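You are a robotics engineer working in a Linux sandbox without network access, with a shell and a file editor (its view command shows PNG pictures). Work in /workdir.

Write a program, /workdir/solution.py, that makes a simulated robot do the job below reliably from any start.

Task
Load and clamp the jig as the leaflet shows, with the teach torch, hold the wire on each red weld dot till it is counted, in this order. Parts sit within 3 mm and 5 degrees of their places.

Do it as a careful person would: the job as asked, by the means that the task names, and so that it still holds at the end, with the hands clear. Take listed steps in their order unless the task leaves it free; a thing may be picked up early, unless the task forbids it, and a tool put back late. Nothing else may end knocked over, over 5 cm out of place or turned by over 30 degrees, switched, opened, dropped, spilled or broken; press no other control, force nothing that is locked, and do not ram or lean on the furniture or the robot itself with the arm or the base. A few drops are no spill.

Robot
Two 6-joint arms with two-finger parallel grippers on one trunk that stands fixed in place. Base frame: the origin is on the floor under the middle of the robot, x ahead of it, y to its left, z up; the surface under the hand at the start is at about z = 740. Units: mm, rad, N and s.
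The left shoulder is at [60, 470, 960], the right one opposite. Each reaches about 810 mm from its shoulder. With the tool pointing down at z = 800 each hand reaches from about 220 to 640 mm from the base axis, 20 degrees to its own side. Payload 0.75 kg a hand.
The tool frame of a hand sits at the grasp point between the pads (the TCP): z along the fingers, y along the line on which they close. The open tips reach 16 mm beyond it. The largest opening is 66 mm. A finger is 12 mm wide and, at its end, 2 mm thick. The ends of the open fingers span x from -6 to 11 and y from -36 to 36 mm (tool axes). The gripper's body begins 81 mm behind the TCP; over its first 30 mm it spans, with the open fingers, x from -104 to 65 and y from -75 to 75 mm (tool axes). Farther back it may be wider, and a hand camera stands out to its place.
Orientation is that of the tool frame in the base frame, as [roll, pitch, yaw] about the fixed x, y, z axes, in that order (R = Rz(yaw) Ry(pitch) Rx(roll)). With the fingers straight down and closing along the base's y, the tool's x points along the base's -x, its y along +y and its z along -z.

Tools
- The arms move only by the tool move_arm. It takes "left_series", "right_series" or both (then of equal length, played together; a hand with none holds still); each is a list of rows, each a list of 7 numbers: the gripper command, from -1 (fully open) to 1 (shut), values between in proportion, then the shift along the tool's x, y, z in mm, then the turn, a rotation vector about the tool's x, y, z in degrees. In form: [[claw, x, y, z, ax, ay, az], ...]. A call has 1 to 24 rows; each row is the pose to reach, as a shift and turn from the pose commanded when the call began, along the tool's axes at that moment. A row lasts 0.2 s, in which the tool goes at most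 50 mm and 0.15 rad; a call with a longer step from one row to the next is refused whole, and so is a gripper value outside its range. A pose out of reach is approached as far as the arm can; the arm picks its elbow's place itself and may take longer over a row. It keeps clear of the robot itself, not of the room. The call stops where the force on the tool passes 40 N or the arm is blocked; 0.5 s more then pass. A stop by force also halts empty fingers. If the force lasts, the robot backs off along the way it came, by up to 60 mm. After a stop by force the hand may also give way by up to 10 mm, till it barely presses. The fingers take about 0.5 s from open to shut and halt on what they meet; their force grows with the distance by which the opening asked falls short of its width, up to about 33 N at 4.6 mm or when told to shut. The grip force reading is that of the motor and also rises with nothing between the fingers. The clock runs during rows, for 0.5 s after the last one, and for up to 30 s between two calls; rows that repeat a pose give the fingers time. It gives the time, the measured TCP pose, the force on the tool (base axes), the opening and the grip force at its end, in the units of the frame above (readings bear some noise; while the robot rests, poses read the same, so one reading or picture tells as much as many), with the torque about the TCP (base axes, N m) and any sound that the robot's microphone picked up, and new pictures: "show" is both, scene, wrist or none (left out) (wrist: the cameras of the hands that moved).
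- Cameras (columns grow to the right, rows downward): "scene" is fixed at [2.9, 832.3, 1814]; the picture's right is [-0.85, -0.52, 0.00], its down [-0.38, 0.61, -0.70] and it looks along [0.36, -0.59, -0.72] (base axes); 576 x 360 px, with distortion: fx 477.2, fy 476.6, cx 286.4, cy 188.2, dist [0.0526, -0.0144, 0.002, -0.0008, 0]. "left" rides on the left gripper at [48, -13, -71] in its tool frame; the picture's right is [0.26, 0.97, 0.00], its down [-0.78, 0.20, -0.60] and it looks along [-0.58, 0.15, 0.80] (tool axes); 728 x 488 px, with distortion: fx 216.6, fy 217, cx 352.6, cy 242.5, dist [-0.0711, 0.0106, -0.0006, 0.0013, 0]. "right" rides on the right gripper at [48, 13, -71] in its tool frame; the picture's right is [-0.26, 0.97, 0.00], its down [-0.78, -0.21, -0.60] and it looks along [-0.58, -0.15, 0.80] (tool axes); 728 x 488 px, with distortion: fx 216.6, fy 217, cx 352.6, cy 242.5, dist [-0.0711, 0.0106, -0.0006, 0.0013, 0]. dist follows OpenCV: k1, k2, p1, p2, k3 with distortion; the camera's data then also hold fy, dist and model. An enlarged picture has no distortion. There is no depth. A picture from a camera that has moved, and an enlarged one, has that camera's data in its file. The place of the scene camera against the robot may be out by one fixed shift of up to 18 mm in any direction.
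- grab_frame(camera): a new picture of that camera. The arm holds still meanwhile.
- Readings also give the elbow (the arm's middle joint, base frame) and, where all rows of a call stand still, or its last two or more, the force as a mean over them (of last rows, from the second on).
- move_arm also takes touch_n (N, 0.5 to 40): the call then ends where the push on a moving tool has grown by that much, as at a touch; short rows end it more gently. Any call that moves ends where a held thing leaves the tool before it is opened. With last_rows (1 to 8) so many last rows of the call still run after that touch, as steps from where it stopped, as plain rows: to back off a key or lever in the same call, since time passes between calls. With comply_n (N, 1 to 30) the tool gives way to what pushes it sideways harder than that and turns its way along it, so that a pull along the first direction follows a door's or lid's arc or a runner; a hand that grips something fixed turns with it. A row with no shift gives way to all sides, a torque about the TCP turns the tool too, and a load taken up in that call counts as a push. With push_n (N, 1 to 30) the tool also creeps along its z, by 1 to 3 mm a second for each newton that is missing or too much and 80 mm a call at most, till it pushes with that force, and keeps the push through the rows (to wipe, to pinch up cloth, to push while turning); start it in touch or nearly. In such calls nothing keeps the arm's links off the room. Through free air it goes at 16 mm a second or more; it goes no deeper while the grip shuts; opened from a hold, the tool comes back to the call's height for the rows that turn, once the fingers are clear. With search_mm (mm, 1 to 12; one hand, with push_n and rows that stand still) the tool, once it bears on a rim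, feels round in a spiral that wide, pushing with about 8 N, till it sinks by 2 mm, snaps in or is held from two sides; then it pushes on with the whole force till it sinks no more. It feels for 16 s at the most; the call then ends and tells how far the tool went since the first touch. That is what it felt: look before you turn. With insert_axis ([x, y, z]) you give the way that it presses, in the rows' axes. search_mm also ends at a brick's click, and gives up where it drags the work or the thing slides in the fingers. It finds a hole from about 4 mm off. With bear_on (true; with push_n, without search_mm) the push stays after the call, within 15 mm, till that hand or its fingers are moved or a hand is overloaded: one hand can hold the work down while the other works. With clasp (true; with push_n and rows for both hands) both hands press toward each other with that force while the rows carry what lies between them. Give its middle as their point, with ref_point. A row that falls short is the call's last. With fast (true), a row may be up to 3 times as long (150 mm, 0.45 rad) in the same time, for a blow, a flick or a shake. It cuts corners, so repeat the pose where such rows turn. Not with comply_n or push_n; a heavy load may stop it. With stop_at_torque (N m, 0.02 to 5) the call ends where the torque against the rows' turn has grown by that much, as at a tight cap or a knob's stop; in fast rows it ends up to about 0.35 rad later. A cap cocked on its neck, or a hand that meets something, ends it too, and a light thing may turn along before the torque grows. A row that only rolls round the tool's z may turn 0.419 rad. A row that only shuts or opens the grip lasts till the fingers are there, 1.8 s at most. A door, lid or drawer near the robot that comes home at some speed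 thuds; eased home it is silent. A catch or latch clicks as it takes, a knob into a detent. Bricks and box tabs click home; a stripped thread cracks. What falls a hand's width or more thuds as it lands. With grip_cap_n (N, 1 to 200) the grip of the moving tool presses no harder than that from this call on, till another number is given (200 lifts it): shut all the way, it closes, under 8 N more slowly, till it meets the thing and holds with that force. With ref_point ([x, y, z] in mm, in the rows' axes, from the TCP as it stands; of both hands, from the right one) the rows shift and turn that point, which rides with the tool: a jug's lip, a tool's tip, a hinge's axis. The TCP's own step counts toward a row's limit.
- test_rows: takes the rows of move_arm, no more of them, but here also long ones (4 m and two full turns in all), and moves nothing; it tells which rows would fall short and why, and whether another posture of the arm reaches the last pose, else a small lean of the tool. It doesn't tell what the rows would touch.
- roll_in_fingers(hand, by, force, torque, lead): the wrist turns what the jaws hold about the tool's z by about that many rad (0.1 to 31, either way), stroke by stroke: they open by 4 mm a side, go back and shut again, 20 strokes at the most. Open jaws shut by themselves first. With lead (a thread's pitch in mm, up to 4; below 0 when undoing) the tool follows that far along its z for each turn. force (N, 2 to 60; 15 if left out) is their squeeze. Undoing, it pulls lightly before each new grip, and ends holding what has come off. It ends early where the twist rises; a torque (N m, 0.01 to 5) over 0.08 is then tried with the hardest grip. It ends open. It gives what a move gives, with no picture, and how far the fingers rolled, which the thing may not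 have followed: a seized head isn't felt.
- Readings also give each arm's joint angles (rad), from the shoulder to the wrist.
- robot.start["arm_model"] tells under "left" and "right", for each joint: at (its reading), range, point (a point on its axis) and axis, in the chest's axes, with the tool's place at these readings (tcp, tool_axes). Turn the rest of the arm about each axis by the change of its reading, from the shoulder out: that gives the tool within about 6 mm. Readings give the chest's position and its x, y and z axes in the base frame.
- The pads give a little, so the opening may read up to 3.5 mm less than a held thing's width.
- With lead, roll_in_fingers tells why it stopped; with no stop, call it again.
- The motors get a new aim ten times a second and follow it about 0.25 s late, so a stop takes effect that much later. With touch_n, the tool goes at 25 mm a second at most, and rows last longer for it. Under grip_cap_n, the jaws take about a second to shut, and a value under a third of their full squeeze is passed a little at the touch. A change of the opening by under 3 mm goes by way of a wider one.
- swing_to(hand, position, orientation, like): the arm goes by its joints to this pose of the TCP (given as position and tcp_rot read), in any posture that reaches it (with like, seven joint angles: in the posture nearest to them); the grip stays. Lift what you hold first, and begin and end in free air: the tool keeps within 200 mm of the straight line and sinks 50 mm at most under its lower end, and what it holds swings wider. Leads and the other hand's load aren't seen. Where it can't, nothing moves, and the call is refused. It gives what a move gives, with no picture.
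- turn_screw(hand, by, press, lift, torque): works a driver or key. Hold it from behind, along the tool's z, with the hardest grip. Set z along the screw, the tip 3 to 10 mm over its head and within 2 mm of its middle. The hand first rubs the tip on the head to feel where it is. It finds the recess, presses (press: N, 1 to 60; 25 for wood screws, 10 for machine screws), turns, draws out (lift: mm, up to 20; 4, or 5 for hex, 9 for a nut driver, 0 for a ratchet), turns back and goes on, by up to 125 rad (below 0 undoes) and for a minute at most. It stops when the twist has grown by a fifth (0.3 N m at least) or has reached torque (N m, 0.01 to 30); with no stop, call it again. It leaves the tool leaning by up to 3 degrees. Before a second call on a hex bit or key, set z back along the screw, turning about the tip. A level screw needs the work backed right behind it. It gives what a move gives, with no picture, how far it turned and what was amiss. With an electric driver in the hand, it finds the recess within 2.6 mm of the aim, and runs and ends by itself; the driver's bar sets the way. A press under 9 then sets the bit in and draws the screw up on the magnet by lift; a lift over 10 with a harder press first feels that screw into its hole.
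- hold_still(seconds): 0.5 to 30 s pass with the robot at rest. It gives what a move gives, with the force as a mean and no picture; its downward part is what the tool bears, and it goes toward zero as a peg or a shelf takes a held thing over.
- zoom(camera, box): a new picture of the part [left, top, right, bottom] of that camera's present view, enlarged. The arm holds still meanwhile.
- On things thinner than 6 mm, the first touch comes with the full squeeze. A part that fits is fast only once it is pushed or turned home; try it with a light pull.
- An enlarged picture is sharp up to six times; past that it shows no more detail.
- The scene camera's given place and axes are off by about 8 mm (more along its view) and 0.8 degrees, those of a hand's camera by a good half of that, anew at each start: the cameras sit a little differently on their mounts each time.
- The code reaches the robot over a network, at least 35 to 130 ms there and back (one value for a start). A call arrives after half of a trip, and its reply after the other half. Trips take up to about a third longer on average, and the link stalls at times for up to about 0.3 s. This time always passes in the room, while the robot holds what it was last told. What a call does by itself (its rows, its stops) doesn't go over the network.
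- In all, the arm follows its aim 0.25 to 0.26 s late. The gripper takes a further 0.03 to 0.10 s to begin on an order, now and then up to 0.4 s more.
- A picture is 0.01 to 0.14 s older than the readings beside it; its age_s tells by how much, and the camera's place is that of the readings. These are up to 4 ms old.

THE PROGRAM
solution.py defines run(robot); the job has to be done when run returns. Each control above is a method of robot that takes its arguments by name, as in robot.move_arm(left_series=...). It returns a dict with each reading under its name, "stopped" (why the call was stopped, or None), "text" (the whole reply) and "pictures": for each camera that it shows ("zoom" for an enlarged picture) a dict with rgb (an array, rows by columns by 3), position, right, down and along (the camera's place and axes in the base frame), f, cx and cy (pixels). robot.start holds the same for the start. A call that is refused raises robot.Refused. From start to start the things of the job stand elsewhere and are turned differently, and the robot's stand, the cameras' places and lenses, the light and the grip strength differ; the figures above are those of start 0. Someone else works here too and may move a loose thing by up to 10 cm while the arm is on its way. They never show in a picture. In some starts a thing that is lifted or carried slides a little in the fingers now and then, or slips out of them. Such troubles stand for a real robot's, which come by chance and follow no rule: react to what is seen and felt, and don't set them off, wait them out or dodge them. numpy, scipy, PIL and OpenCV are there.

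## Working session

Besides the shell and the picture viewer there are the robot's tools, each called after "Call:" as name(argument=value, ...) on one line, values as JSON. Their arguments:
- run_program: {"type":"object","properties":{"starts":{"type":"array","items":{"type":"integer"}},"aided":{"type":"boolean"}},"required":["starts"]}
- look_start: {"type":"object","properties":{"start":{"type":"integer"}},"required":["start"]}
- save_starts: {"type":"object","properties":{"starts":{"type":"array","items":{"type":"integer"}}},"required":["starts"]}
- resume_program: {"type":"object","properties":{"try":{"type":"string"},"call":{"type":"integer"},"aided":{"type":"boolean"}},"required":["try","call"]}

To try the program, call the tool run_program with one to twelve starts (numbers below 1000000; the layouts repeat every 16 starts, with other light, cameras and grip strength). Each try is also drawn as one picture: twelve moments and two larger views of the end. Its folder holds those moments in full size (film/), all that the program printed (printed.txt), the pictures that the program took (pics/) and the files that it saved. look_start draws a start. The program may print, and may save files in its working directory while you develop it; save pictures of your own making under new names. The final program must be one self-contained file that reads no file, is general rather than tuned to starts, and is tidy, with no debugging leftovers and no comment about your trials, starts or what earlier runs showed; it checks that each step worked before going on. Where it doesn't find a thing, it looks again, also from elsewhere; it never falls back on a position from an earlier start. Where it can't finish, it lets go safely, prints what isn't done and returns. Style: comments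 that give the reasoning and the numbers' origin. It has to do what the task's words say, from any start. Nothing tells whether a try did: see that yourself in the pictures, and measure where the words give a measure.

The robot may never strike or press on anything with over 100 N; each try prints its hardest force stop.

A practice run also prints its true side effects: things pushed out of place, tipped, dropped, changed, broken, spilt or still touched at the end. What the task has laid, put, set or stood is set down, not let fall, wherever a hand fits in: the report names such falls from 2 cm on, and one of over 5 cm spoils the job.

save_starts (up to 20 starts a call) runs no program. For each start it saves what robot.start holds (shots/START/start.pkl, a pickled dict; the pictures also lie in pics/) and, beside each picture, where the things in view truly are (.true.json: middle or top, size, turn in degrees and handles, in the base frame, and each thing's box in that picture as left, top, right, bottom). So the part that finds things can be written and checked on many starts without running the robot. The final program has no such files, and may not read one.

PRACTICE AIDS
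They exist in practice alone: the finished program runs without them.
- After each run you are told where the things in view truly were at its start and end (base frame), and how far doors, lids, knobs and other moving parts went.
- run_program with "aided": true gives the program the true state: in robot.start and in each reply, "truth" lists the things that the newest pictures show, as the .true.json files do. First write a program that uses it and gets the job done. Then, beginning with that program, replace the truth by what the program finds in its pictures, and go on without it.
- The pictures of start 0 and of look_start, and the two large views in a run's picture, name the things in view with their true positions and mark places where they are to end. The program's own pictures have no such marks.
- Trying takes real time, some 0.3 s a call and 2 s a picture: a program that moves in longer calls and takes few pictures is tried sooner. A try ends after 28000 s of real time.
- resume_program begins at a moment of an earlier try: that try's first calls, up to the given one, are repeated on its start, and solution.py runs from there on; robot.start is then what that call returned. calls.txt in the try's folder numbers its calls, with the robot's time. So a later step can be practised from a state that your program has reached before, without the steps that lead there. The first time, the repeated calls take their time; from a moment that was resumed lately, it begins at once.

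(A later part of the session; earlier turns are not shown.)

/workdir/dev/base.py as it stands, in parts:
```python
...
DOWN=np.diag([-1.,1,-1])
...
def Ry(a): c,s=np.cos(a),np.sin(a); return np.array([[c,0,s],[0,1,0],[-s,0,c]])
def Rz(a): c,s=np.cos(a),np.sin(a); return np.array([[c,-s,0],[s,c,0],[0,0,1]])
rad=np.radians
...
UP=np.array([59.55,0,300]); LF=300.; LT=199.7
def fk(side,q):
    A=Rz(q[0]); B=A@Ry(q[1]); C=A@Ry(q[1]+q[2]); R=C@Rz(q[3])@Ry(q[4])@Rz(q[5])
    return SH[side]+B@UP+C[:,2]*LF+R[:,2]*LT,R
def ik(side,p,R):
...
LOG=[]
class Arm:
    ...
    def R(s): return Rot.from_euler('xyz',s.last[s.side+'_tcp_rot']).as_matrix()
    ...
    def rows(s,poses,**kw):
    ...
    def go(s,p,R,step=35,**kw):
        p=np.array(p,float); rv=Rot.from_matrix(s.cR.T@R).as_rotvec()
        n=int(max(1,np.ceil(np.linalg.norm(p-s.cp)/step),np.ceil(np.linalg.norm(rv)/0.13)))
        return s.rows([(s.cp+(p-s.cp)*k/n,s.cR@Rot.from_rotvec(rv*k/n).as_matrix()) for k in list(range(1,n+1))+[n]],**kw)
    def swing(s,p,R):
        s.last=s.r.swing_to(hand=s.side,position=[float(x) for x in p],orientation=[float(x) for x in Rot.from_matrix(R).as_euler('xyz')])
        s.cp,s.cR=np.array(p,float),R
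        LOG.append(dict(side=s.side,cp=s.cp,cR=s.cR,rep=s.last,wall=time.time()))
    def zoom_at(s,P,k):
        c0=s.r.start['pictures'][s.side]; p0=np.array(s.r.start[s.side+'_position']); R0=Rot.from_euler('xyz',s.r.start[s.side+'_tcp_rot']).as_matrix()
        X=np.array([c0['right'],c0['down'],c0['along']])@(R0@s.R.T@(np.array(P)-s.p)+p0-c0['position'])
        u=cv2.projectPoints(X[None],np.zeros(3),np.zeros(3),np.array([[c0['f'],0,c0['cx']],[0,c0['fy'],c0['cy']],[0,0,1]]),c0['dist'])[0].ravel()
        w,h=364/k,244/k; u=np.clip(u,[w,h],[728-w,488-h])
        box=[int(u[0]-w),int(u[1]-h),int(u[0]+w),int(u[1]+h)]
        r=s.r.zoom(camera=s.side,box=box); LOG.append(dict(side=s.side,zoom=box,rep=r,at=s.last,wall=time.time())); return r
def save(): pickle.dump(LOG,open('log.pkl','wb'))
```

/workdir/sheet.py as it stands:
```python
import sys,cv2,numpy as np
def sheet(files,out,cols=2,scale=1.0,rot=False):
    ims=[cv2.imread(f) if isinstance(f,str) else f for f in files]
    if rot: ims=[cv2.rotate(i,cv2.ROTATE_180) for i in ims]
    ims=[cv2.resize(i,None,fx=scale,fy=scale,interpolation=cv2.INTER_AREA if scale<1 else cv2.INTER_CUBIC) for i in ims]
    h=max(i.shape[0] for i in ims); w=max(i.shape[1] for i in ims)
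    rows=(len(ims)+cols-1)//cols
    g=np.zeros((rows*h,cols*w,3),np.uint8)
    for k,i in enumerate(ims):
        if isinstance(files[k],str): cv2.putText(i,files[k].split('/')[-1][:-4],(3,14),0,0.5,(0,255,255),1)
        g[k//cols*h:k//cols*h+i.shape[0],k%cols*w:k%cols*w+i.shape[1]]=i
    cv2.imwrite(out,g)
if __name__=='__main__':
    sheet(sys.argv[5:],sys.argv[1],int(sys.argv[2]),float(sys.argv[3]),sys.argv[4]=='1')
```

View /workdir/v/a.png

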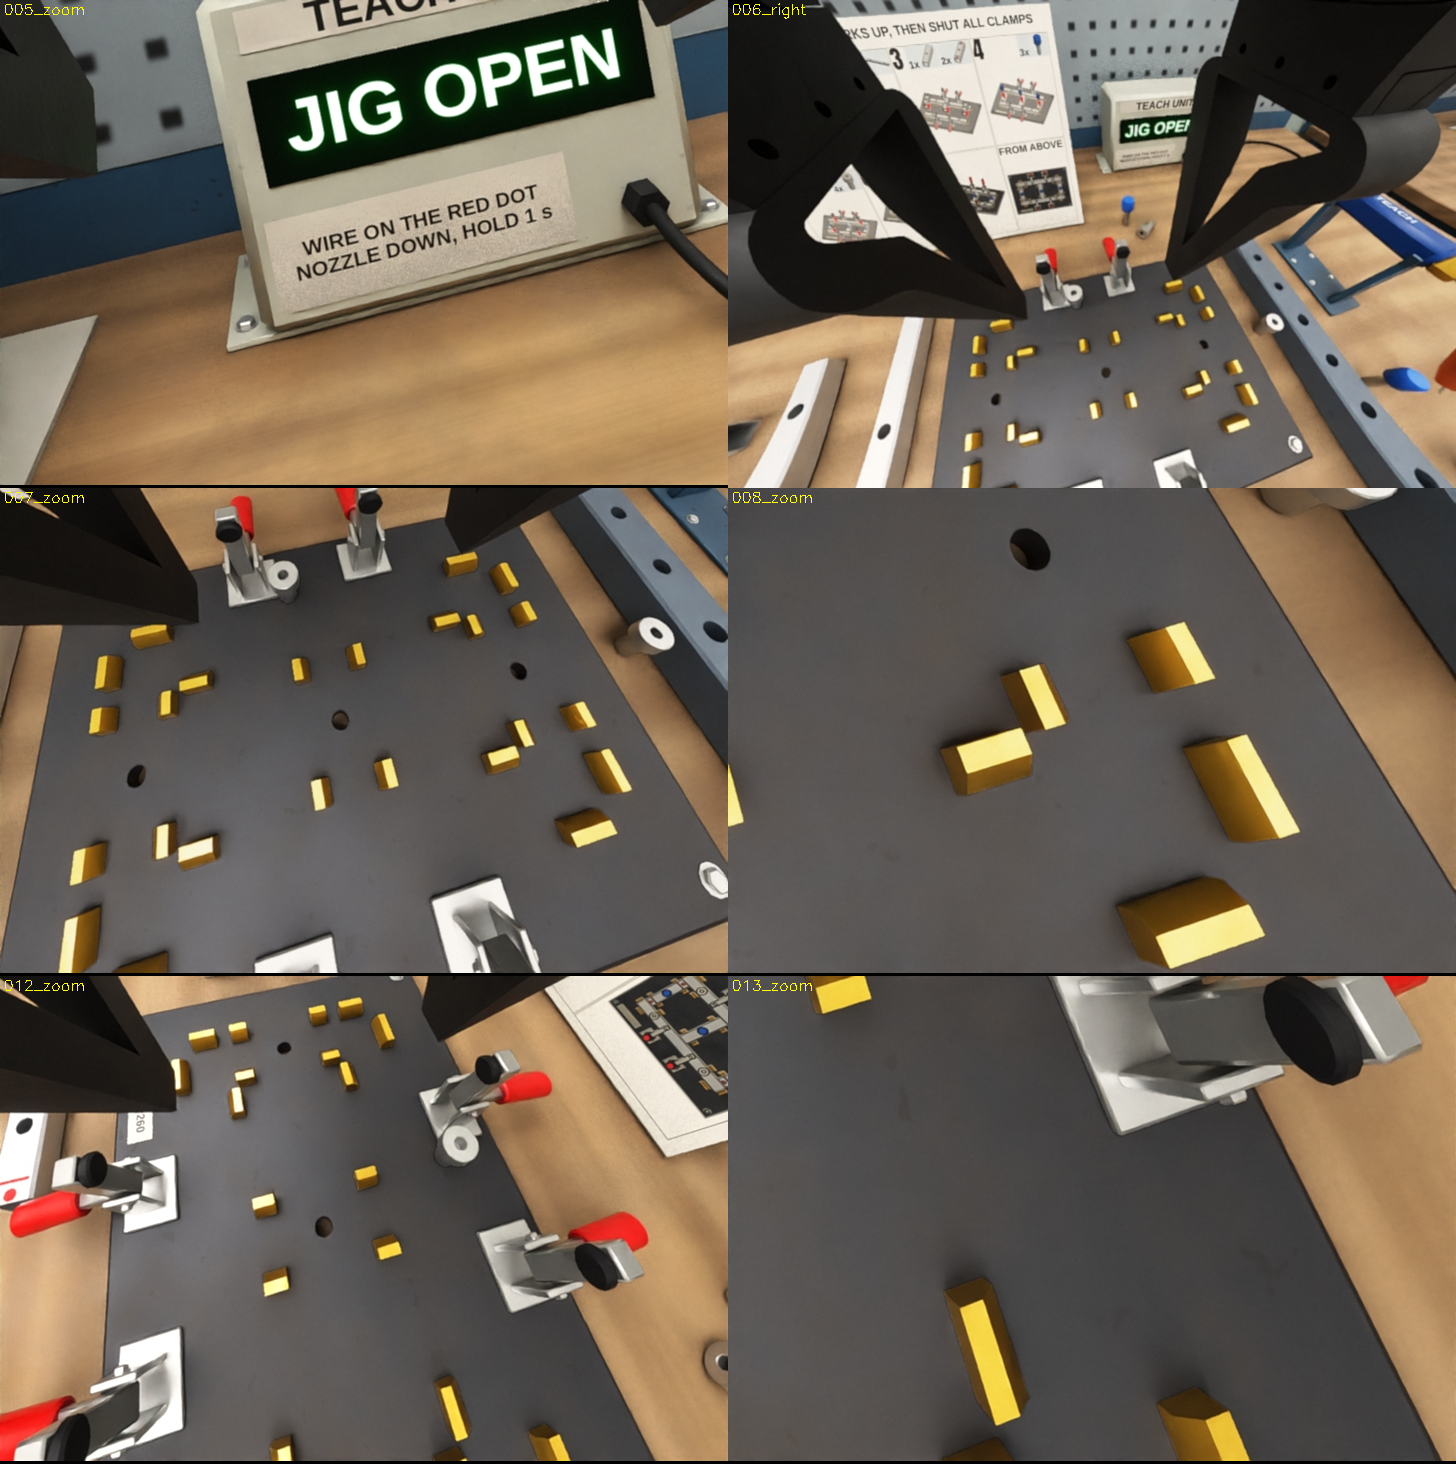

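```bash
cd /workdir
cat dev/base.py - > solution.py <<'E'
def run(robot):
    LOG.append(dict(side=None,rep=robot.start,wall=time.time()))
    L=Arm(robot,'left'); R=Arm(robot,'right')
    J=np.array([t['centre'] for t in robot.start['truth'] if t['name']=='small weld jig'][0]); J[2]=756
    if J[1]==-240:
        L.swing([330,150,1000],DOWN)
        R.swing([330,-350,1000],DOWN)
        R.go(J+[-100,-90,220],Rz(rad(90))@Ry(-0.6)@DOWN)
        R.go(J+[-110,-60,115],Rz(rad(90))@Ry(-0.9)@DOWN,show='wrist'); R.zoom_at(J+[-115,-42,35],2); R.zoom_at(J+[-115,42,35],4)
        R.go(J+[-100,-90,220],Rz(rad(0))@DOWN)
        R.go([470,-480,920],Rz(rad(-90))@Ry(-0.9)@DOWN,show='wrist'); R.zoom_at([480,-585,820],2); R.zoom_at([390,-585,790],4)
        R.go([480,-585,1000],DOWN,show='wrist')
        R.go([520,-450,950],DOWN,show='wrist')
        R.swing([400,-160,1020],Rz(rad(90))@Ry(-1.1)@DOWN)
        L.swing([400,60,930],DOWN)
        R.go(R.cp,R.cR); R.zoom_at([400,60,1000],2)
        L.go([400,60,930],Rz(rad(-90))@DOWN)
        R.zoom_at([400,60,1000],2); R.zoom_at([400,60,960],4)
    else:
        L.swing([330,250,1000],DOWN)
        R.swing([480,-300,1000],DOWN)
        q0=ik('right',R.cp,R.cR)
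        for j in range(6):
            for d in [1,2,3,4,3,2,1,0,-1,-2,0]:
                q=q0.copy(); q[j]+=rad(d); R.rows([fk('right',q)])
        for k in range(4):
            r=robot.hold_still(seconds=2); LOG.append(dict(side='right',cp=R.cp,cR=R.cR,rep=r,wall=time.time()))
        for c in (-0.5,0,0.4,1):
            L.claw=c; L.go(L.cp,L.cR,show='wrist')
    save()
E
```

```text
(no output)
```

Call:
run_program(starts=[27,1,2,3], aided=true)

```text
start 27: the program ran to its end; ended at 29 s after 19 calls; force stops 0; side effects: none; picture: runs/005_start27/film.png
truly, at the start (base frame, mm): long frame rail middle [555.0, -17.0, 752.0], turned -180.0 degrees; long frame rail middle [428.0, 68.0, 752.0], turned 9.0 degrees; marked cross tube middle [305.0, -140.0, 752.0], turned -91.0 degrees; plain cross tube middle [397.0, 222.0, 752.0], turned -115.0 degrees; marked cross tube middle [496.0, 182.0, 752.0], turned -79.0 degrees; weld bush middle [478.0, -443.0, 758.0], turned -170.0 degrees; weld bush middle [312.0, -558.0, 758.0], turned -162.0 degrees; weld bush middle [564.0, -222.0, 774.0], turned -62.0 degrees; weld bush middle [671.0, -358.0, 749.0], turned -4.0 degrees; locating pin middle [391.0, -527.0, 769.0], turned -128.0 degrees; locating pin middle [695.0, -328.0, 769.0], turned -64.0 degrees; locating pin middle [371.0, -659.0, 769.0], turned -117.0 degrees; teach torch middle [495.0, -585.0, 816.0], turned -180.0 degrees; small weld jig middle [480.0, -240.0, 770.0], turned -90.0 degrees; first jig toggle clamp middle [358.0, -198.0, 795.0], turned to 100.0 degrees (shut 0.0, open 100.0); second jig toggle clamp middle [358.0, -282.0, 795.0], turned to 100.0 degrees (shut 0.0, open 100.0)
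truly, at the end (base frame, mm): long frame rail middle [555.0, -17.0, 752.0], turned -180.0 degrees; long frame rail middle [428.0, 68.0, 752.0], turned 9.0 degrees; marked cross tube middle [305.0, -140.0, 752.0], turned -91.0 degrees; plain cross tube middle [397.0, 222.0, 752.0], turned -115.0 degrees; marked cross tube middle [496.0, 182.0, 752.0], turned -79.0 degrees; weld bush middle [478.0, -443.0, 758.0], turned -170.0 degrees; weld bush middle [312.0, -558.0, 758.0], turned -162.0 degrees; weld bush middle [564.0, -222.0, 774.0], turned -62.0 degrees; weld bush middle [671.0, -358.0, 749.0], turned -4.0 degrees; locating pin middle [391.0, -527.0, 769.0], turned -128.0 degrees; locating pin middle [695.0, -328.0, 769.0], turned -64.0 degrees; locating pin middle [371.0, -659.0, 769.0], turned -117.0 degrees; teach torch middle [495.0, -585.0, 816.0], turned -180.0 degrees; small weld jig middle [480.0, -240.0, 770.0], turned -90.0 degrees; first jig toggle clamp middle [358.0, -198.0, 795.0], turned to 100.0 degrees (shut 0.0, open 100.0); second jig toggle clamp middle [358.0, -282.0, 795.0], turned to 100.0 degrees (shut 0.0, open 100.0)
truly, parts that move: first jig toggle clamp turns from 0 (shut) to 100 (open) degrees: 100 at the start, 100 to 100 on the way, 100 at the end; second jig toggle clamp turns from 0 (shut) to 100 (open) degrees: 100 at the start, 100 to 100 on the way, 100 at the end; fourth jig toggle clamp turns from 0 (shut) to 100 (open) degrees: 100 at the start, 100 to 100 on the way, 100 at the end
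right t 6.2 cmd [ 380. -330.  976.] err [-2.9 -0.3 -3.7] qerr [ 0.12  0.01  0.7  -0.24 -0.3   0.03] None [-12.6, -0.8, -2.3] 65.9
right t 7.8 cmd [ 370. -300.  871.] err [-0.6  0.4  0.5] qerr [ 0.3  -0.28 -0.21 -0.74 -0.07  0.63] None [2.7, -0.1, 6.1] 65.9
right t 11.6 cmd [ 380. -330.  976.] err [-2.6 -2.  -3.7] qerr [-0.14 -0.16  0.88  0.11 -0.35 -0.14] None [-10.7, -6.8, -3.7] 65.9
right t 15.2 cmd [ 470. -480.  920.] err [-3.5  1.8 -5.1] qerr [ 0.34  0.22  0.78  0.32 -0.25 -0.17] None [-12.8, -4.4, 1.4] 65.9
right t 19.0 cmd [ 480. -585. 1000.] err [-1.6  2.  -4.3] qerr [ 0.19  0.13  0.62 -0.11 -0.15  0.19] None [-14.5, 4.2, -5.4] 65.9
right t 20.8 cmd [ 520. -450.  950.] err [-4.4 -1.  -5.2] qerr [-0.08  0.13  0.75 -0.    0.23 -0.37] None [-16.1, -1.6, 0.3] 65.9
right t 25.3 cmd [ 400. -160. 1020.] err [  1.5  -0.9 -17.6] qerr [-0.14  2.06  0.23 -0.26 -0.05  0.02] None [13.5, 3.5, -2.3] 65.9
left t 28.8 cmd [400.  60. 930.] err [-1.1  2.2 -6.4] qerr [ 0.14  0.25  0.71 -0.   -0.25 -0.19] None [-11.4, 13.6, -0.7] 65.9

start 1: the program ran to its end; ended at 68 s after 76 calls; force stops 0; side effects: none; picture: runs/005_start1/film.png
truly, at the start (base frame, mm): long frame rail middle [583.0, 271.0, 752.0], turned 23.0 degrees; long frame rail middle [483.0, 82.0, 752.0], turned 1.0 degrees; marked cross tube middle [393.0, 156.0, 752.0], turned 50.0 degrees; plain cross tube middle [452.0, 15.0, 752.0], turned -13.0 degrees; marked cross tube middle [603.0, 169.0, 752.0], turned 9.0 degrees; weld bush middle [524.0, -615.0, 758.0], turned -160.0 degrees; weld bush middle [575.0, -218.0, 774.0], turned -69.0 degrees; weld bush middle [477.0, -245.0, 774.0], turned -41.0 degrees; weld bush middle [536.0, -150.0, 765.0], turned 87.0 degrees;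 locating pin middle [369.0, -471.0, 769.0], turned -47.0 degrees; locating pin middle [699.0, -281.0, 769.0], turned 69.0 degrees; teach torch middle [545.0, -535.0, 816.0], turned -180.0 degrees; small weld jig middle [530.0, -190.0, 770.0], turned -90.0 degrees; first jig toggle clamp middle [408.0, -148.0, 795.0], turned to 100.0 degrees (shut 0.0, open 100.0); second jig toggle clamp middle [408.0, -232.0, 795.0], turned to 100.0 degrees (shut 0.0, open 100.0); fourth jig toggle clamp middle [652.0, -232.0, 795.0], turned to 100.0 degrees (shut 0.0, open 100.0)
truly, at the end (base frame, mm): long frame rail middle [583.0, 271.0, 752.0], turned 23.0 degrees; long frame rail middle [483.0, 82.0, 752.0], turned 1.0 degrees; marked cross tube middle [393.0, 156.0, 752.0], turned 50.0 degrees; plain cross tube middle [452.0, 15.0, 752.0], turned -13.0 degrees; marked cross tube middle [603.0, 169.0, 752.0], turned 9.0 degrees; weld bush middle [524.0, -615.0, 758.0], turned -160.0 degrees; weld bush middle [575.0, -218.0, 774.0], turned -69.0 degrees; weld bush middle [477.0, -245.0, 774.0], turned -41.0 degrees; weld bush middle [536.0, -150.0, 765.0], turned 87.0 degrees; locating pin middle [369.0, -471.0, 769.0], turned -47.0 degrees; locating pin middle [699.0, -281.0, 769.0], turned 69.0 degrees; teach torch middle [545.0, -535.0, 816.0], turned -180.0 degrees; small weld jig middle [530.0, -190.0, 770.0], turned -90.0 degrees; second jig toggle clamp middle [408.0, -232.0, 795.0], turned to 100.0 degrees (shut 0.0, open 100.0); first jig toggle clamp middle [408.0, -148.0, 795.0], turned to 100.0 degrees (shut 0.0, open 100.0); fourth jig toggle clamp middle [652.0, -232.0, 795.0], turned to 100.0 degrees (shut 0.0, open 100.0)
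truly, parts that move: first jig toggle clamp turns from 0 (shut) to 100 (open) degrees: 100 at the start, 100 to 100 on the way, 100 at the end; second jig toggle clamp turns from 0 (shut) to 100 (open) degrees: 100 at the start, 100 to 100 on the way, 100 at the end; fourth jig toggle clamp turns from 0 (shut) to 100 (open) degrees: 100 at the start, 100 to 100 on the way, 100 at the end
  0.26 -0.11  0.26  0.08] None [-0.1, 0.2, 1.6] 66.1
right t 42.7 cmd [ 480. -300. 1000.] err [-1.2 -1.6 -6.7] qerr [-0.03  0.68  0.26 -0.11  0.4   0.08] None [-5.1, -1.3, 0.7] 66.1
right t 43.7 cmd [ 483.2 -298.7 1000. ] err [-1.1 -1.  -6.8] qerr [-0.03  0.68  0.26  0.    0.31  0.08] None [-2.1, -0.4, 2.6] 66.1
right t 44.4 cmd [ 486.5 -297.4 1000.1] err [-1.  -0.8 -6.7] qerr [-0.03  0.68  0.26  0.11  0.16  0.08] None [-0.1, 0.6, 3.6] 66.1
right t 45.2 cmd [ 480. -300. 1000.] err [ 0.4 -0.5 -6.8] qerr [-0.03  0.68  0.26  0.   -0.23  0.08] None [-2.4, -0.6, 0.0] 66.1
right t 45.9 cmd [ 480. -300. 1000.] err [ 0.  -0.6 -6.9] qerr [-0.03  0.68  0.26  0.   -0.12 -0.23] None [2.0, 0.7, 3.1] 66.1
right t 46.7 cmd [ 480. -300. 1000.] err [ 0.  -0.7 -7.2] qerr [-0.03  0.68  0.32  0.   -0.12 -0.32] None [10.2, 3.7, 5.3] 66.1
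right t 47.5 cmd [ 480. -300. 1000.] err [-0.1 -0.7 -7.4] qerr [-0.03  0.68  0.32  0.   -0.23 -0.51] None [5.8, 2.8, 3.9] 66.1
right t 48.3 cmd [ 480. -300. 1000.] err [-0.1 -0.8 -7.5] qerr [-0.15  0.68  0.32  0.   -0.23 -0.54] None [-1.8, -1.7, 0.1] 66.1
right t 49.0 cmd [ 480. -300. 1000.] err [-0.1 -0.8 -7.5] qerr [-0.15  0.68  0.32  0.   -0.23  0.06] None [-1.5, 0.1, 0.5] 66.1
right t 49.8 cmd [ 480. -300. 1000.] err [-0.1 -0.8 -7.6] qerr [-0.15  0.68  0.32  0.   -0.23  0.14] None [-2.4, -0.6, 0.2] 66.1
right t 50.6 cmd [ 480. -300. 1000.] err [-0.1 -0.8 -7.6] qerr [-0.15  0.8   0.32  0.   -0.23 -0.06] None [-1.9, -0.3, 0.2] 66.1
right t 51.4 cmd [ 480. -300. 1000.] err [-0.1 -0.8 -7.6] qerr [-0.15  0.8   0.32  0.   -0.23  0.08] None [-5.9, -1.2, -3.0] 66.1
right t 52.1 cmd [ 480. -300. 1000.] err [-0.1 -0.8 -7.6] qerr [-0.15  0.8   0.32  0.   -0.12  0.16] None [-6.0, -2.5, -2.8] 66.1
right t 52.9 cmd [ 480. -300. 1000.] err [-0.1 -0.8 -7.6] qerr [-0.15  0.8   0.32  0.   -0.12  0.19] None [-3.1, -1.2, 0.0] 66.1
right t 53.6 cmd [ 480. -300. 1000.] err [-0.1 -0.8 -7.6] qerr [-0.15  0.8   0.32  0.   -0.12 -0.32] None [-5.3, -1.8, -1.7] 66.1
left t 64.9 cmd [ 330.  250. 1000.] err [-0.9  0.5 -7.8] qerr [-0.02  1.06  0.29 -0.11  0.1   0.16] None [-2.2, 2.1, -3.2] 50.1
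left t 66.1 cmd [ 330.  250. 1000.] err [-1.   0.6 -7.6] qerr [-0.02  1.06  0.29 -0.11  0.16  0.16] None [-2.1, 2.2, -3.7] 33.0
left t 67.2 cmd [ 330.  250. 1000.] err [-0.6  0.  -7.6] qerr [ 0.1   1.06  0.29 -0.17 -0.01  0.16] None [5.1, -5.2, 3.4] 19.9
left t 68.4 cmd [ 330.  250. 1000.] err [-0.7  0.2 -7.5] qerr [ 0.1   1.06  0.29 -0.17  0.1   0.16] None [-2.6, 2.5, -3.8] 0.0

start 2: the program ran to its end; ended at 70 s after 76 calls; force stops 0; side effects: none; picture: runs/005_start2/film.png
truly, at the start (base frame, mm): long frame rail middle [469.0, 173.0, 752.0], turned 3.0 degrees; long frame rail middle [475.0, 224.0, 752.0], turned -1.0 degrees; marked cross tube middle [340.0, 368.0, 752.0], turned -144.0 degrees; plain cross tube middle [568.0, 362.0, 752.0], turned -30.0 degrees; marked cross tube middle [679.0, 225.0, 752.0], turned 72.0 degrees; weld bush middle [543.0, -77.0, 774.0], turned 95.0 degrees; weld bush middle [646.0, -129.0, 758.0], turned 176.0 degrees; weld bush middle [307.0, -133.0, 758.0], turned -107.0 degrees; weld bush middle [500.0, -323.0, 749.0], turned 161.0 degrees; locating pin middle [673.0, -173.0, 769.0], turned 102.0 degrees; locating pin middle [574.0, -470.0, 769.0], turned 129.0 degrees; locating pin middle [328.0, -434.0, 769.0], turned -172.0 degrees; teach torch middle [495.0, -385.0, 816.0], turned -180.0 degrees; small weld jig middle [480.0, -40.0, 770.0], turned -90.0 degrees; first jig toggle clamp middle [358.0, 2.0, 795.0], turned to 100.0 degrees (shut 0.0, open 100.0); second jig toggle clamp middle [358.0, -82.0, 795.0], turned to 100.0 degrees (shut 0.0, open 100.0)
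truly, at the end (base frame, mm): long frame rail middle [469.0, 173.0, 752.0], turned 3.0 degrees; long frame rail middle [475.0, 224.0, 752.0], turned -1.0 degrees; marked cross tube middle [340.0, 368.0, 752.0], turned -144.0 degrees; plain cross tube middle [568.0, 362.0, 752.0], turned -30.0 degrees; marked cross tube middle [679.0, 225.0, 752.0], turned 72.0 degrees; weld bush middle [543.0, -77.0, 774.0], turned 95.0 degrees; weld bush middle [646.0, -129.0, 758.0], turned 176.0 degrees; weld bush middle [307.0, -133.0, 758.0], turned -107.0 degrees; weld bush middle [500.0, -323.0, 749.0], turned 161.0 degrees; locating pin middle [673.0, -173.0, 769.0], turned 102.0 degrees; locating pin middle [328.0, -434.0, 769.0], turned -172.0 degrees; teach torch middle [495.0, -385.0, 816.0], turned -180.0 degrees; small weld jig middle [480.0, -40.0, 770.0], turned -90.0 degrees; second jig toggle clamp middle [358.0, -82.0, 795.0], turned to 100.0 degrees (shut 0.0, open 100.0); fourth jig toggle clamp middle [602.0, -82.0, 795.0], turned to 100.0 degrees (shut 0.0, open 100.0); first jig toggle clamp middle [358.0, 2.0, 795.0], turned to 100.0 degrees (shut 0.0, open 100.0)
truly, parts that move: first jig toggle clamp turns from 0 (shut) to 100 (open) degrees: 100 at the start, 100 to 100 on the way, 100 at the end; second jig toggle clamp turns from 0 (shut) to 100 (open) degrees: 100 at the start, 100 to 100 on the way, 100 at the end; fourth jig toggle clamp turns from 0 (shut) to 100 (open) degrees: 100 at the start, 100 to 100 on the way, 100 at the end
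3  0.85  0.32  0.    0.2  -0.26] None [1.2, 0.5, 2.9] 66.0
right t 44.1 cmd [ 480. -300. 1000.] err [-2.  -1.5 -8.7] qerr [-0.03  0.85  0.32  0.    0.46 -0.26] None [-8.5, -3.5, -1.9] 66.0
right t 44.8 cmd [ 483.2 -298.7 1000. ] err [-1.  -0.8 -8.4] qerr [-0.03  0.85  0.32  0.    0.19 -0.26] None [2.2, 0.9, 1.9] 66.0
right t 45.6 cmd [ 486.5 -297.4 1000.1] err [-1.8 -1.6 -8.9] qerr [-0.03  0.85  0.32 -0.11  0.51 -0.26] None [-4.4, -1.8, 0.2] 66.0
right t 46.5 cmd [ 480. -300. 1000.] err [ 1.6  0.1 -8.8] qerr [-0.03  0.85  0.32 -0.11 -0.69 -0.26] None [7.1, 3.0, 3.5] 66.0
right t 47.3 cmd [ 480. -300. 1000.] err [ 0.9 -0.1 -8.9] qerr [-0.03  0.85  0.32  0.   -0.4  -0.46] None [1.0, 0.9, 0.0] 66.0
right t 48.1 cmd [ 480. -300. 1000.] err [ 0.7  0.1 -8.9] qerr [-0.03  0.85  0.32  0.   -0.4  -0.43] None [-0.6, -0.2, -0.2] 66.0
right t 48.9 cmd [ 480. -300. 1000.] err [ 0.5  0.  -8.9] qerr [-0.03  0.85  0.32  0.11 -0.29 -0.74] None [-2.9, -0.9, -1.6] 66.0
right t 49.7 cmd [ 480. -300. 1000.] err [ 0.4  0.1 -8.9] qerr [-0.03  0.85  0.32  0.11 -0.29 -0.43] None [3.2, 2.0, 1.4] 66.0
right t 50.4 cmd [ 480. -300. 1000.] err [ 0.4  0.  -9. ] qerr [-0.15  0.85  0.43  0.17 -0.29 -0.06] None [2.0, 0.6, 1.2] 66.0
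right t 51.2 cmd [ 480. -300. 1000.] err [ 0.3 -0.8 -9.4] qerr [-0.15  0.85  0.43 -0.11 -0.29  0.14] None [0.9, 0.8, 0.6] 66.0
right t 52.0 cmd [ 480. -300. 1000.] err [ 0.1 -0.7 -9.4] qerr [-0.15  0.85  0.43  0.   -0.29 -0.06] None [0.1, 1.1, -1.4] 66.0
right t 52.8 cmd [ 480. -300. 1000.] err [-0.1 -0.6 -9.4] qerr [-0.15  0.85  0.43  0.   -0.23 -0.03] None [-0.7, 0.2, -0.1] 66.0
right t 53.6 cmd [ 480. -300. 1000.] err [-0.2 -0.6 -9.4] qerr [-0.15  0.85  0.43  0.11 -0.23  0.05] None [-0.5, 0.7, -0.3] 66.0
right t 54.3 cmd [ 480. -300. 1000.] err [-0.5 -0.8 -9.3] qerr [-0.15  0.85  0.43  0.11 -0.12  0.19] None [-8.1, -3.2, -5.1] 66.0
right t 55.1 cmd [ 480. -300. 1000.] err [-0.4 -1.2 -9.2] qerr [-0.03  0.85  0.32 -0.11 -0.   -0.32] None [-6.0, -2.8, -3.5] 66.0
left t 66.6 cmd [ 330.  250. 1000.] err [-0.4  0.4 -8. ] qerr [-0.02  1.12  0.29 -0.    0.1   0.1 ] None [5.7, -5.3, 2.2] 49.9
left t 67.8 cmd [ 330.  250. 1000.] err [-0.3  0.4 -8.1] qerr [-0.02  1.06  0.29 -0.   -0.01  0.1 ] None [6.4, -4.7, 2.1] 33.0
left t 69.0 cmd [ 330.  250. 1000.] err [-0.3  0.3 -8.1] qerr [-0.02  1.06  0.29 -0.   -0.01  0.1 ] None [5.8, -4.4, 1.8] 19.9
left t 70.2 cmd [ 330.  250. 1000.] err [-0.4  0.5 -8.1] qerr [-0.02  1.06  0.29  0.11 -0.01  0.1 ] None [-0.6, 1.8, -3.4] 0.0

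start 3: the program ran to its end; ended at 74 s after 76 calls; force stops 0; side effects: none; picture: runs/005_start3/film.png
truly, at the start (base frame, mm): long frame rail middle [478.0, 220.0, 752.0], turned 1.0 degrees; long frame rail middle [649.0, 78.0, 752.0], turned 85.0 degrees; marked cross tube middle [450.0, 322.0, 752.0], turned 172.0 degrees; plain cross tube middle [524.0, 406.0, 752.0], turned 10.0 degrees; marked cross tube middle [638.0, 299.0, 752.0], turned -105.0 degrees; weld bush middle [331.0, -41.0, 758.0], turned 7.0 degrees; weld bush middle [455.0, -100.0, 774.0], turned -39.0 degrees; weld bush middle [527.0, -467.0, 758.0], turned 97.0 degrees; weld bush middle [298.0, -308.0, 758.0], turned -150.0 degrees; locating pin middle [492.0, -236.0, 769.0], turned -47.0 degrees; locating pin middle [420.0, -238.0, 769.0], turned -172.0 degrees; locating pin middle [667.0, -105.0, 769.0], turned -78.0 degrees; teach torch middle [495.0, -385.0, 816.0], turned -180.0 degrees; small weld jig middle [480.0, -40.0, 770.0], turned -90.0 degrees; first jig toggle clamp middle [358.0, 2.0, 795.0], turned to 100.0 degrees (shut 0.0, open 100.0); second jig toggle clamp middle [358.0, -82.0, 795.0], turned to 100.0 degrees (shut 0.0, open 100.0)
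truly, at the end (base frame, mm): long frame rail middle [478.0, 220.0, 752.0], turned 1.0 degrees; long frame rail middle [649.0, 78.0, 752.0], turned 85.0 degrees; marked cross tube middle [450.0, 322.0, 752.0], turned 172.0 degrees; plain cross tube middle [524.0, 406.0, 752.0], turned 10.0 degrees; marked cross tube middle [638.0, 299.0, 752.0], turned -105.0 degrees; weld bush middle [331.0, -41.0, 758.0], turned 7.0 degrees; weld bush middle [455.0, -100.0, 774.0], turned -39.0 degrees; weld bush middle [527.0, -467.0, 758.0], turned 97.0 degrees; weld bush middle [298.0, -308.0, 758.0], turned -150.0 degrees; locating pin middle [492.0, -236.0, 769.0], turned -47.0 degrees; locating pin middle [420.0, -238.0, 769.0], turned -172.0 degrees; locating pin middle [667.0, -105.0, 769.0], turned -78.0 degrees; teach torch middle [495.0, -385.0, 816.0], turned -180.0 degrees; small weld jig middle [480.0, -40.0, 770.0], turned -90.0 degrees; second jig toggle clamp middle [358.0, -82.0, 795.0], turned to 100.0 degrees (shut 0.0, open 100.0); fourth jig toggle clamp middle [602.0, -82.0, 795.0], turned to 100.0 degrees (shut 0.0, open 100.0)
truly, parts that move: first jig toggle clamp turns from 0 (shut) to 100 (open) degrees: 100 at the start, 100 to 100 on the way, 100 at the end; second jig toggle clamp turns from 0 (shut) to 100 (open) degrees: 100 at the start, 100 to 100 on the way, 100 at the end; fourth jig toggle clamp turns from 0 (shut) to 100 (open) degrees: 100 at the start, 100 to 100 on the way, 100 at the end
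 0.    0.6  -0.15] None [-8.9, -3.4, -2.0] 65.9
right t 46.7 cmd [ 480. -300. 1000.] err [-0.8 -1.  -8.3] qerr [-0.03  0.8   0.32  0.    0.17 -0.15] None [6.4, 2.2, 3.8] 65.9
right t 47.5 cmd [ 483.2 -298.7 1000. ] err [-1.6 -1.1 -8.5] qerr [-0.03  0.8   0.32  0.11  0.37 -0.15] None [0.9, 1.4, 2.0] 65.9
right t 48.4 cmd [ 486.5 -297.4 1000.1] err [-1.  -0.6 -8.7] qerr [-0.03  0.8   0.32  0.11  0.11 -0.15] None [7.3, 1.7, 4.2] 65.9
right t 49.2 cmd [ 480. -300. 1000.] err [ 0.1 -0.3 -8.4] qerr [-0.03  0.8   0.32  0.11 -0.23 -0.15] None [-0.6, -0.2, -0.9] 65.9
right t 50.0 cmd [ 480. -300. 1000.] err [-0.1 -0.3 -8.5] qerr [-0.03  0.8   0.43  0.11 -0.23 -0.35] None [3.3, 1.7, 0.8] 65.9
right t 50.9 cmd [ 480. -300. 1000.] err [-0.2 -0.2 -8.5] qerr [-0.03  0.8   0.43  0.11 -0.23 -0.66] None [2.3, 1.2, 1.6] 65.9
right t 51.7 cmd [ 480. -300. 1000.] err [-1.2 -0.5 -8.4] qerr [-0.03  0.8   0.43  0.11  0.11 -0.23] None [-12.6, -5.6, -4.6] 65.9
right t 52.5 cmd [ 480. -300. 1000.] err [-0.8 -0.8 -8.3] qerr [-0.03  0.85  0.32  0.    0.11 -0.25] None [2.3, -0.5, 0.7] 65.9
right t 53.4 cmd [ 480. -300. 1000.] err [-1.  -0.7 -8.3] qerr [-0.03  0.85  0.32  0.    0.11  0.06] None [-10.4, -4.3, -4.5] 65.9
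right t 54.2 cmd [ 480. -300. 1000.] err [-1.  -0.6 -8.1] qerr [-0.03  0.85  0.32  0.    0.11  0.09] None [-7.9, -3.1, -5.2] 65.9
right t 55.0 cmd [ 480. -300. 1000.] err [-0.5 -1.  -8.3] qerr [-0.03  0.85  0.32 -0.11  0.11  0.34] None [-2.7, -1.8, -0.3] 65.9
right t 55.8 cmd [ 480. -300. 1000.] err [-0.6 -0.7 -8.2] qerr [-0.03  0.85  0.32  0.    0.11  0.08] None [-1.0, -0.3, 0.9] 65.9
right t 56.7 cmd [ 480. -300. 1000.] err [-0.6 -0.7 -8.2] qerr [-0.03  0.85  0.26  0.    0.11  0.16] None [-11.7, -4.7, -3.6] 65.9
right t 57.5 cmd [ 480. -300. 1000.] err [-0.5 -0.6 -8.2] qerr [-0.03  0.85  0.26  0.    0.11  0.19] None [-4.9, -0.9, -1.0] 65.9
right t 58.3 cmd [ 480. -300. 1000.] err [-0.5 -0.5 -8.1] qerr [-0.03  0.85  0.26  0.11  0.11 -0.72] None [-5.2, -1.0, -1.4] 65.9
left t 70.1 cmd [ 330.  250. 1000.] err [-0.5  0.9 -7. ] qerr [ 0.1   0.94  0.29 -0.    0.16  0.16] None [-2.3, 0.5, -3.0] 50.0
left t 71.3 cmd [ 330.  250. 1000.] err [-0.3  0.7 -7. ] qerr [-0.02  0.94  0.29  0.11  0.1   0.1 ] None [6.0, -3.1, 2.0] 33.0
left t 72.4 cmd [ 330.  250. 1000.] err [-0.8 -0.1 -7. ] qerr [-0.02  0.94  0.29 -0.17  0.1   0.16] None [-1.3, -0.4, -2.7] 20.0
left t 73.6 cmd [ 330.  250. 1000.] err [-0.8  0.2 -6.8] qerr [-0.02  0.94  0.29 -0.11  0.16  0.16] None [-1.9, 1.5, -3.3] 0.0
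```

```bash
cd /workdir; ls runs; python3 -c "
import pickle,glob,time
for f in sorted(glob.glob('runs/00[5-9]*/log.pkl')):
    L=pickle.load(open(f,'rb'))
    print(f,time.ctime(L[0]['wall']),time.ctime(L[-1]['wall']),len(L))"
```

```text
002_start0
003_start0
004_start11
005_start1
005_start2
005_start27
005_start3
runs/005_start1/log.pkl Wed Dec 23 14:32:14 2026 Wed Dec 23 14:33:53 2026 77
runs/005_start2/log.pkl Wed Dec 23 14:32:06 2026 Wed Dec 23 14:33:48 2026 77
runs/005_start27/log.pkl Wed Dec 23 14:32:09 2026 Wed Dec 23 14:33:34 2026 20
runs/005_start3/log.pkl Wed Dec 23 14:32:08 2026 Wed Dec 23 14:33:53 2026 77
```

```bash
cd /workdir; cat dev/base.py - > /tmp/a.py <<'E'
for s in (1,3):
    L=pickle.load(open(f'runs/005_start{s}/log.pkl','rb'))[3:]
    def q(e): return np.array(e['rep']['right_joint angles'])[[0,1,3,4,5,6]]
    def qp(e): return ik('right',e['rep']['right_position'],Rot.from_euler('xyz',e['rep']['right_tcp_rot']).as_matrix())
    for j in range(6):
        print(j,np.array([np.degrees(qp(e)-ik('right',e['cp'],e['cR']))[j] for e in L[j*11:j*11+11]]).round(2), np.diff([e['rep']['time'] for e in L[j*11:j*11+11]]).mean().round(2))
    print([e['rep']['right_position'] for e in L[65:70]])
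    d=np.array([fk('right',q(e))[0]-e['rep']['right_position'] for e in L[:70]]); print(d.mean(0),d.std(0))
E
python3 /tmp/a.py; p=runs/005_start27/pics; ls $p/*.png | xargs -n1 basename | tr '\n' ' '; python3 sheet.py v/a.png 2 1 1 $(ls $p/*zoom.png) $p/009_right.png
```

```text
0 [-0.06 -0.14 -0.18 -0.12  0.27  0.24  0.25  0.15  0.16  0.09 -0.1 ] 0.75
1 [-0.02  0.03  0.22  0.09  1.11  2.08  2.61  2.39  2.5   2.37  0.37] 0.75
2 [-0.5  -0.46 -0.23 -0.07  0.97  0.66  0.72  0.61  0.79  0.9  -0.2 ] 0.75
3 [-0.07 -0.12 -0.19 -0.32  0.26  0.22  0.24  0.09  0.21  0.3  -0.24] 0.75
4 [-0.66 -0.4  -0.29 -0.14  0.36  0.36  0.16  0.23  0.25  0.2  -0.25] 0.77
5 [-0.19 -0.4  -0.46 -0.48  0.09  0.21  0.05  0.11  0.19  0.23 -0.24] 0.77
[[479.9, -300.8, 992.4], [480.0, -300.9, 992.5], [480.0, -300.9, 992.6], [480.1, -300.9, 992.6], [480.1, -300.9, 992.6]]
[-0.011  0.012  0.071] [0.275 0.284 0.339]
0 [-0.16 -0.07 -0.12 -0.08  0.33  0.08  0.12  0.24  0.29  0.12 -0.22] 0.85
1 [ 0.14  0.22 -0.1   0.38  1.49  2.48  2.7   2.72  2.54  2.73  0.63] 0.83
2 [-0.17 -0.04 -0.21 -0.14  0.91  0.84  0.84  0.6   0.88  0.57  0.04] 0.84
3 [ 0.02 -0.47 -0.12 -0.28  0.31  0.09  0.21  0.28  0.1   0.35 -0.3 ] 0.84
4 [-0.42 -0.45 -0.59 -0.48  0.16  0.2   0.46  0.    0.18  0.02 -0.2 ] 0.83
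5 [-0.33 -0.53 -0.17 -0.15  0.14  0.16  0.35  0.17  0.17  0.16 -0.7 ] 0.83
[[479.5, -300.5, 991.9], [479.6, -300.5, 991.9], [479.7, -300.5, 991.9], [479.8, -300.6, 991.9], [479.9, -300.6, 991.9]]
[-0.104 -0.039  0.022] [0.212 0.279 0.3  ]
000_left.png 000_right.png 000_scene.png 005_right.png 006_zoom.png 007_zoom.png 010_right.png 011_zoom.png 012_zoom.png 013_right.png 015_right.png 020_zoom.png 022_zoom.png 023_zoom.png [ WARN:0@0.077] global loadsave.cpp:275 findDecoder imread_('runs/005_start27/pics/009_right.png'): can't open/read file: check file path/integrity
Traceback (most recent call last):
  File "/workdir/sheet.py", line 14, in <module>
    sheet(sys.argv[5:],sys.argv[1],int(sys.argv[2]),float(sys.argv[3]),sys.argv[4]=='1')
    ~~~~~^^^^^^^^^^^^^^^^^^^^^^^^^^^^^^^^^^^^^^^^^^^^^^^^^^^^^^^^^^^^^^^^^^^^^^^^^^^^^^^
  File "/workdir/sheet.py", line 5, in sheet
    ims=[cv2.resize(i,None,fx=scale,fy=scale,interpolation=cv2.INTER_AREA if scale<1 else cv2.INTER_CUBIC) for i in ims]
         ~~~~~~~~~~^^^^^^^^^^^^^^^^^^^^^^^^^^^^^^^^^^^^^^^^^^^^^^^^^^^^^^^^^^^^^^^^^^^^^^^^^^^^^^^^^^^^^^^
cv2.error: OpenCV(4.12.0) /io/opencv/modules/imgproc/src/resize.cpp:4208: error: (-215:Assertion failed) !ssize.empty() in function 'resize'
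```

View /workdir/v/a.png

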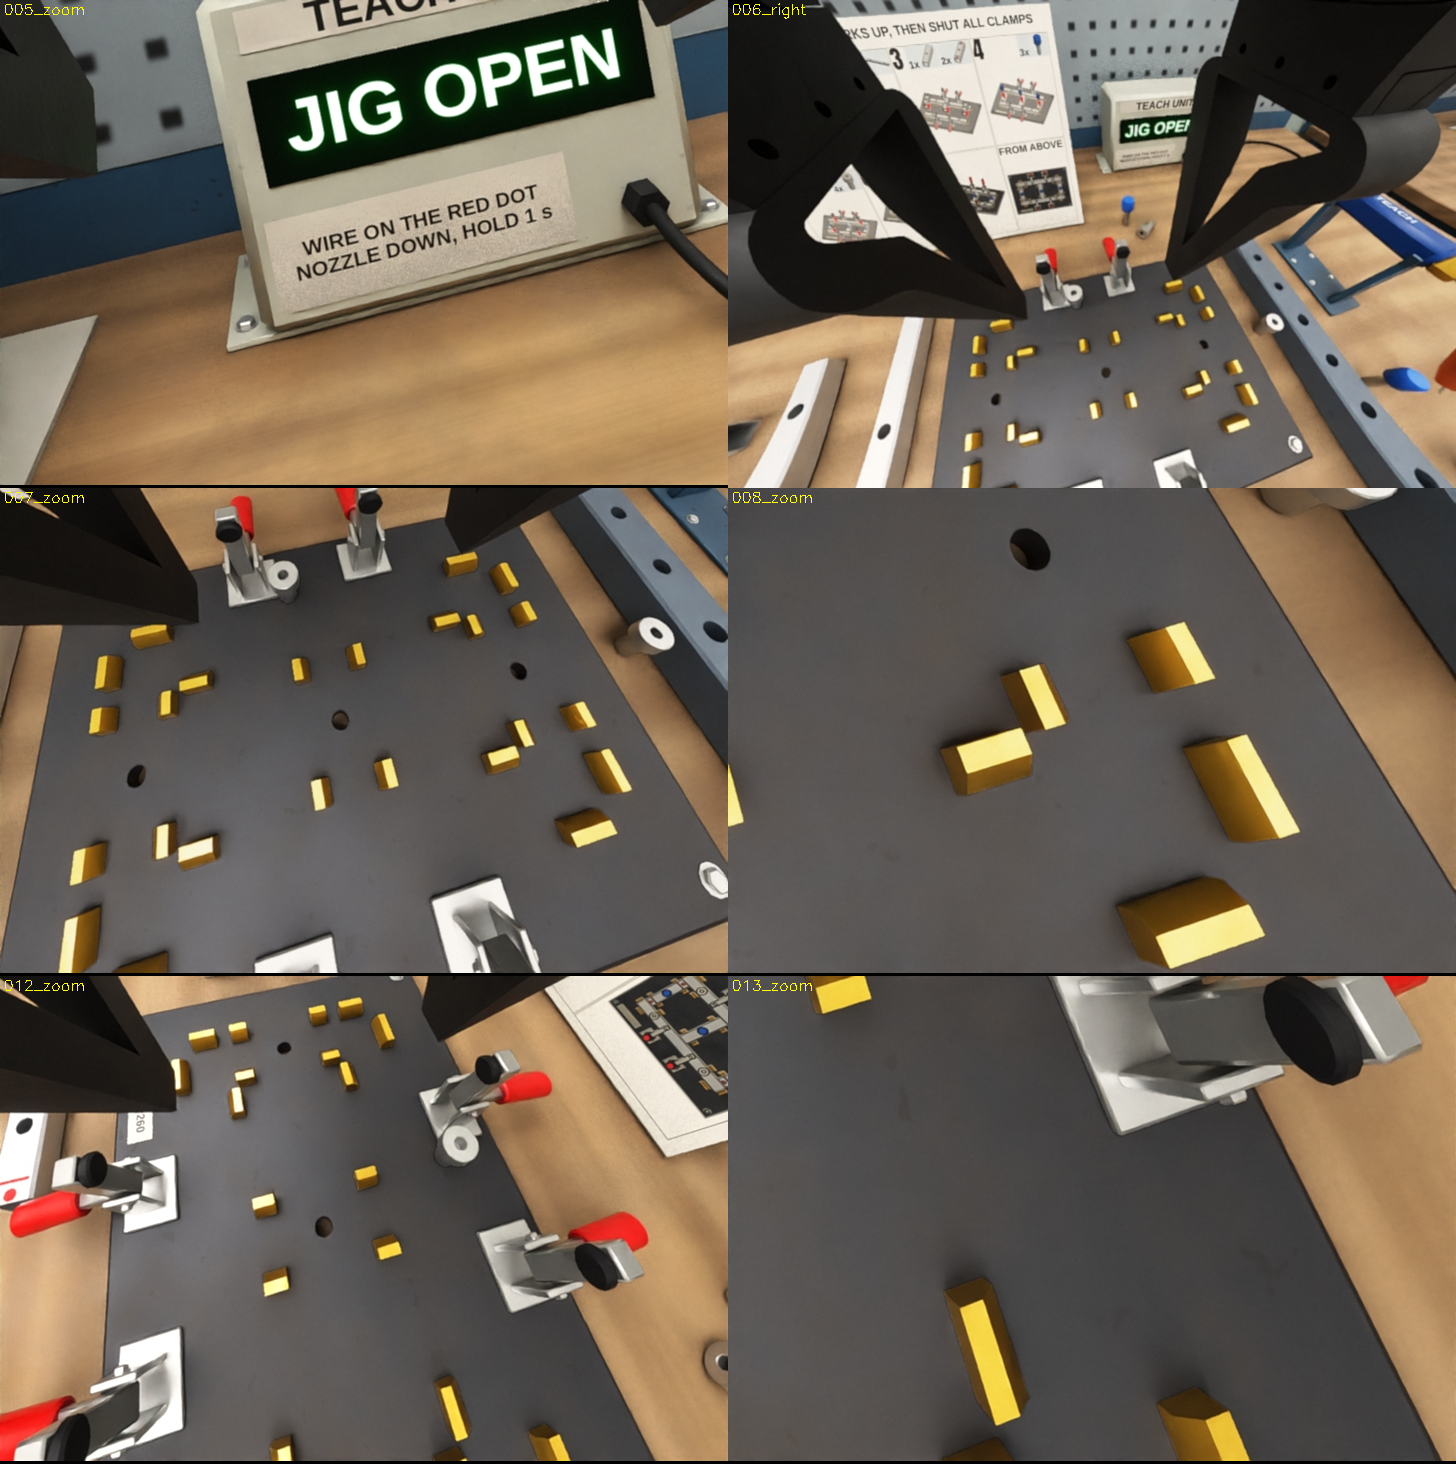

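```bash
cd /workdir; p=runs/005_start27/pics; python3 sheet.py v/a.png 2 1 1 $p/006_zoom.png $p/007_zoom.png $p/011_zoom.png $p/012_zoom.png $p/020_zoom.png $p/022_zoom.png
```

```text
(no output)
```

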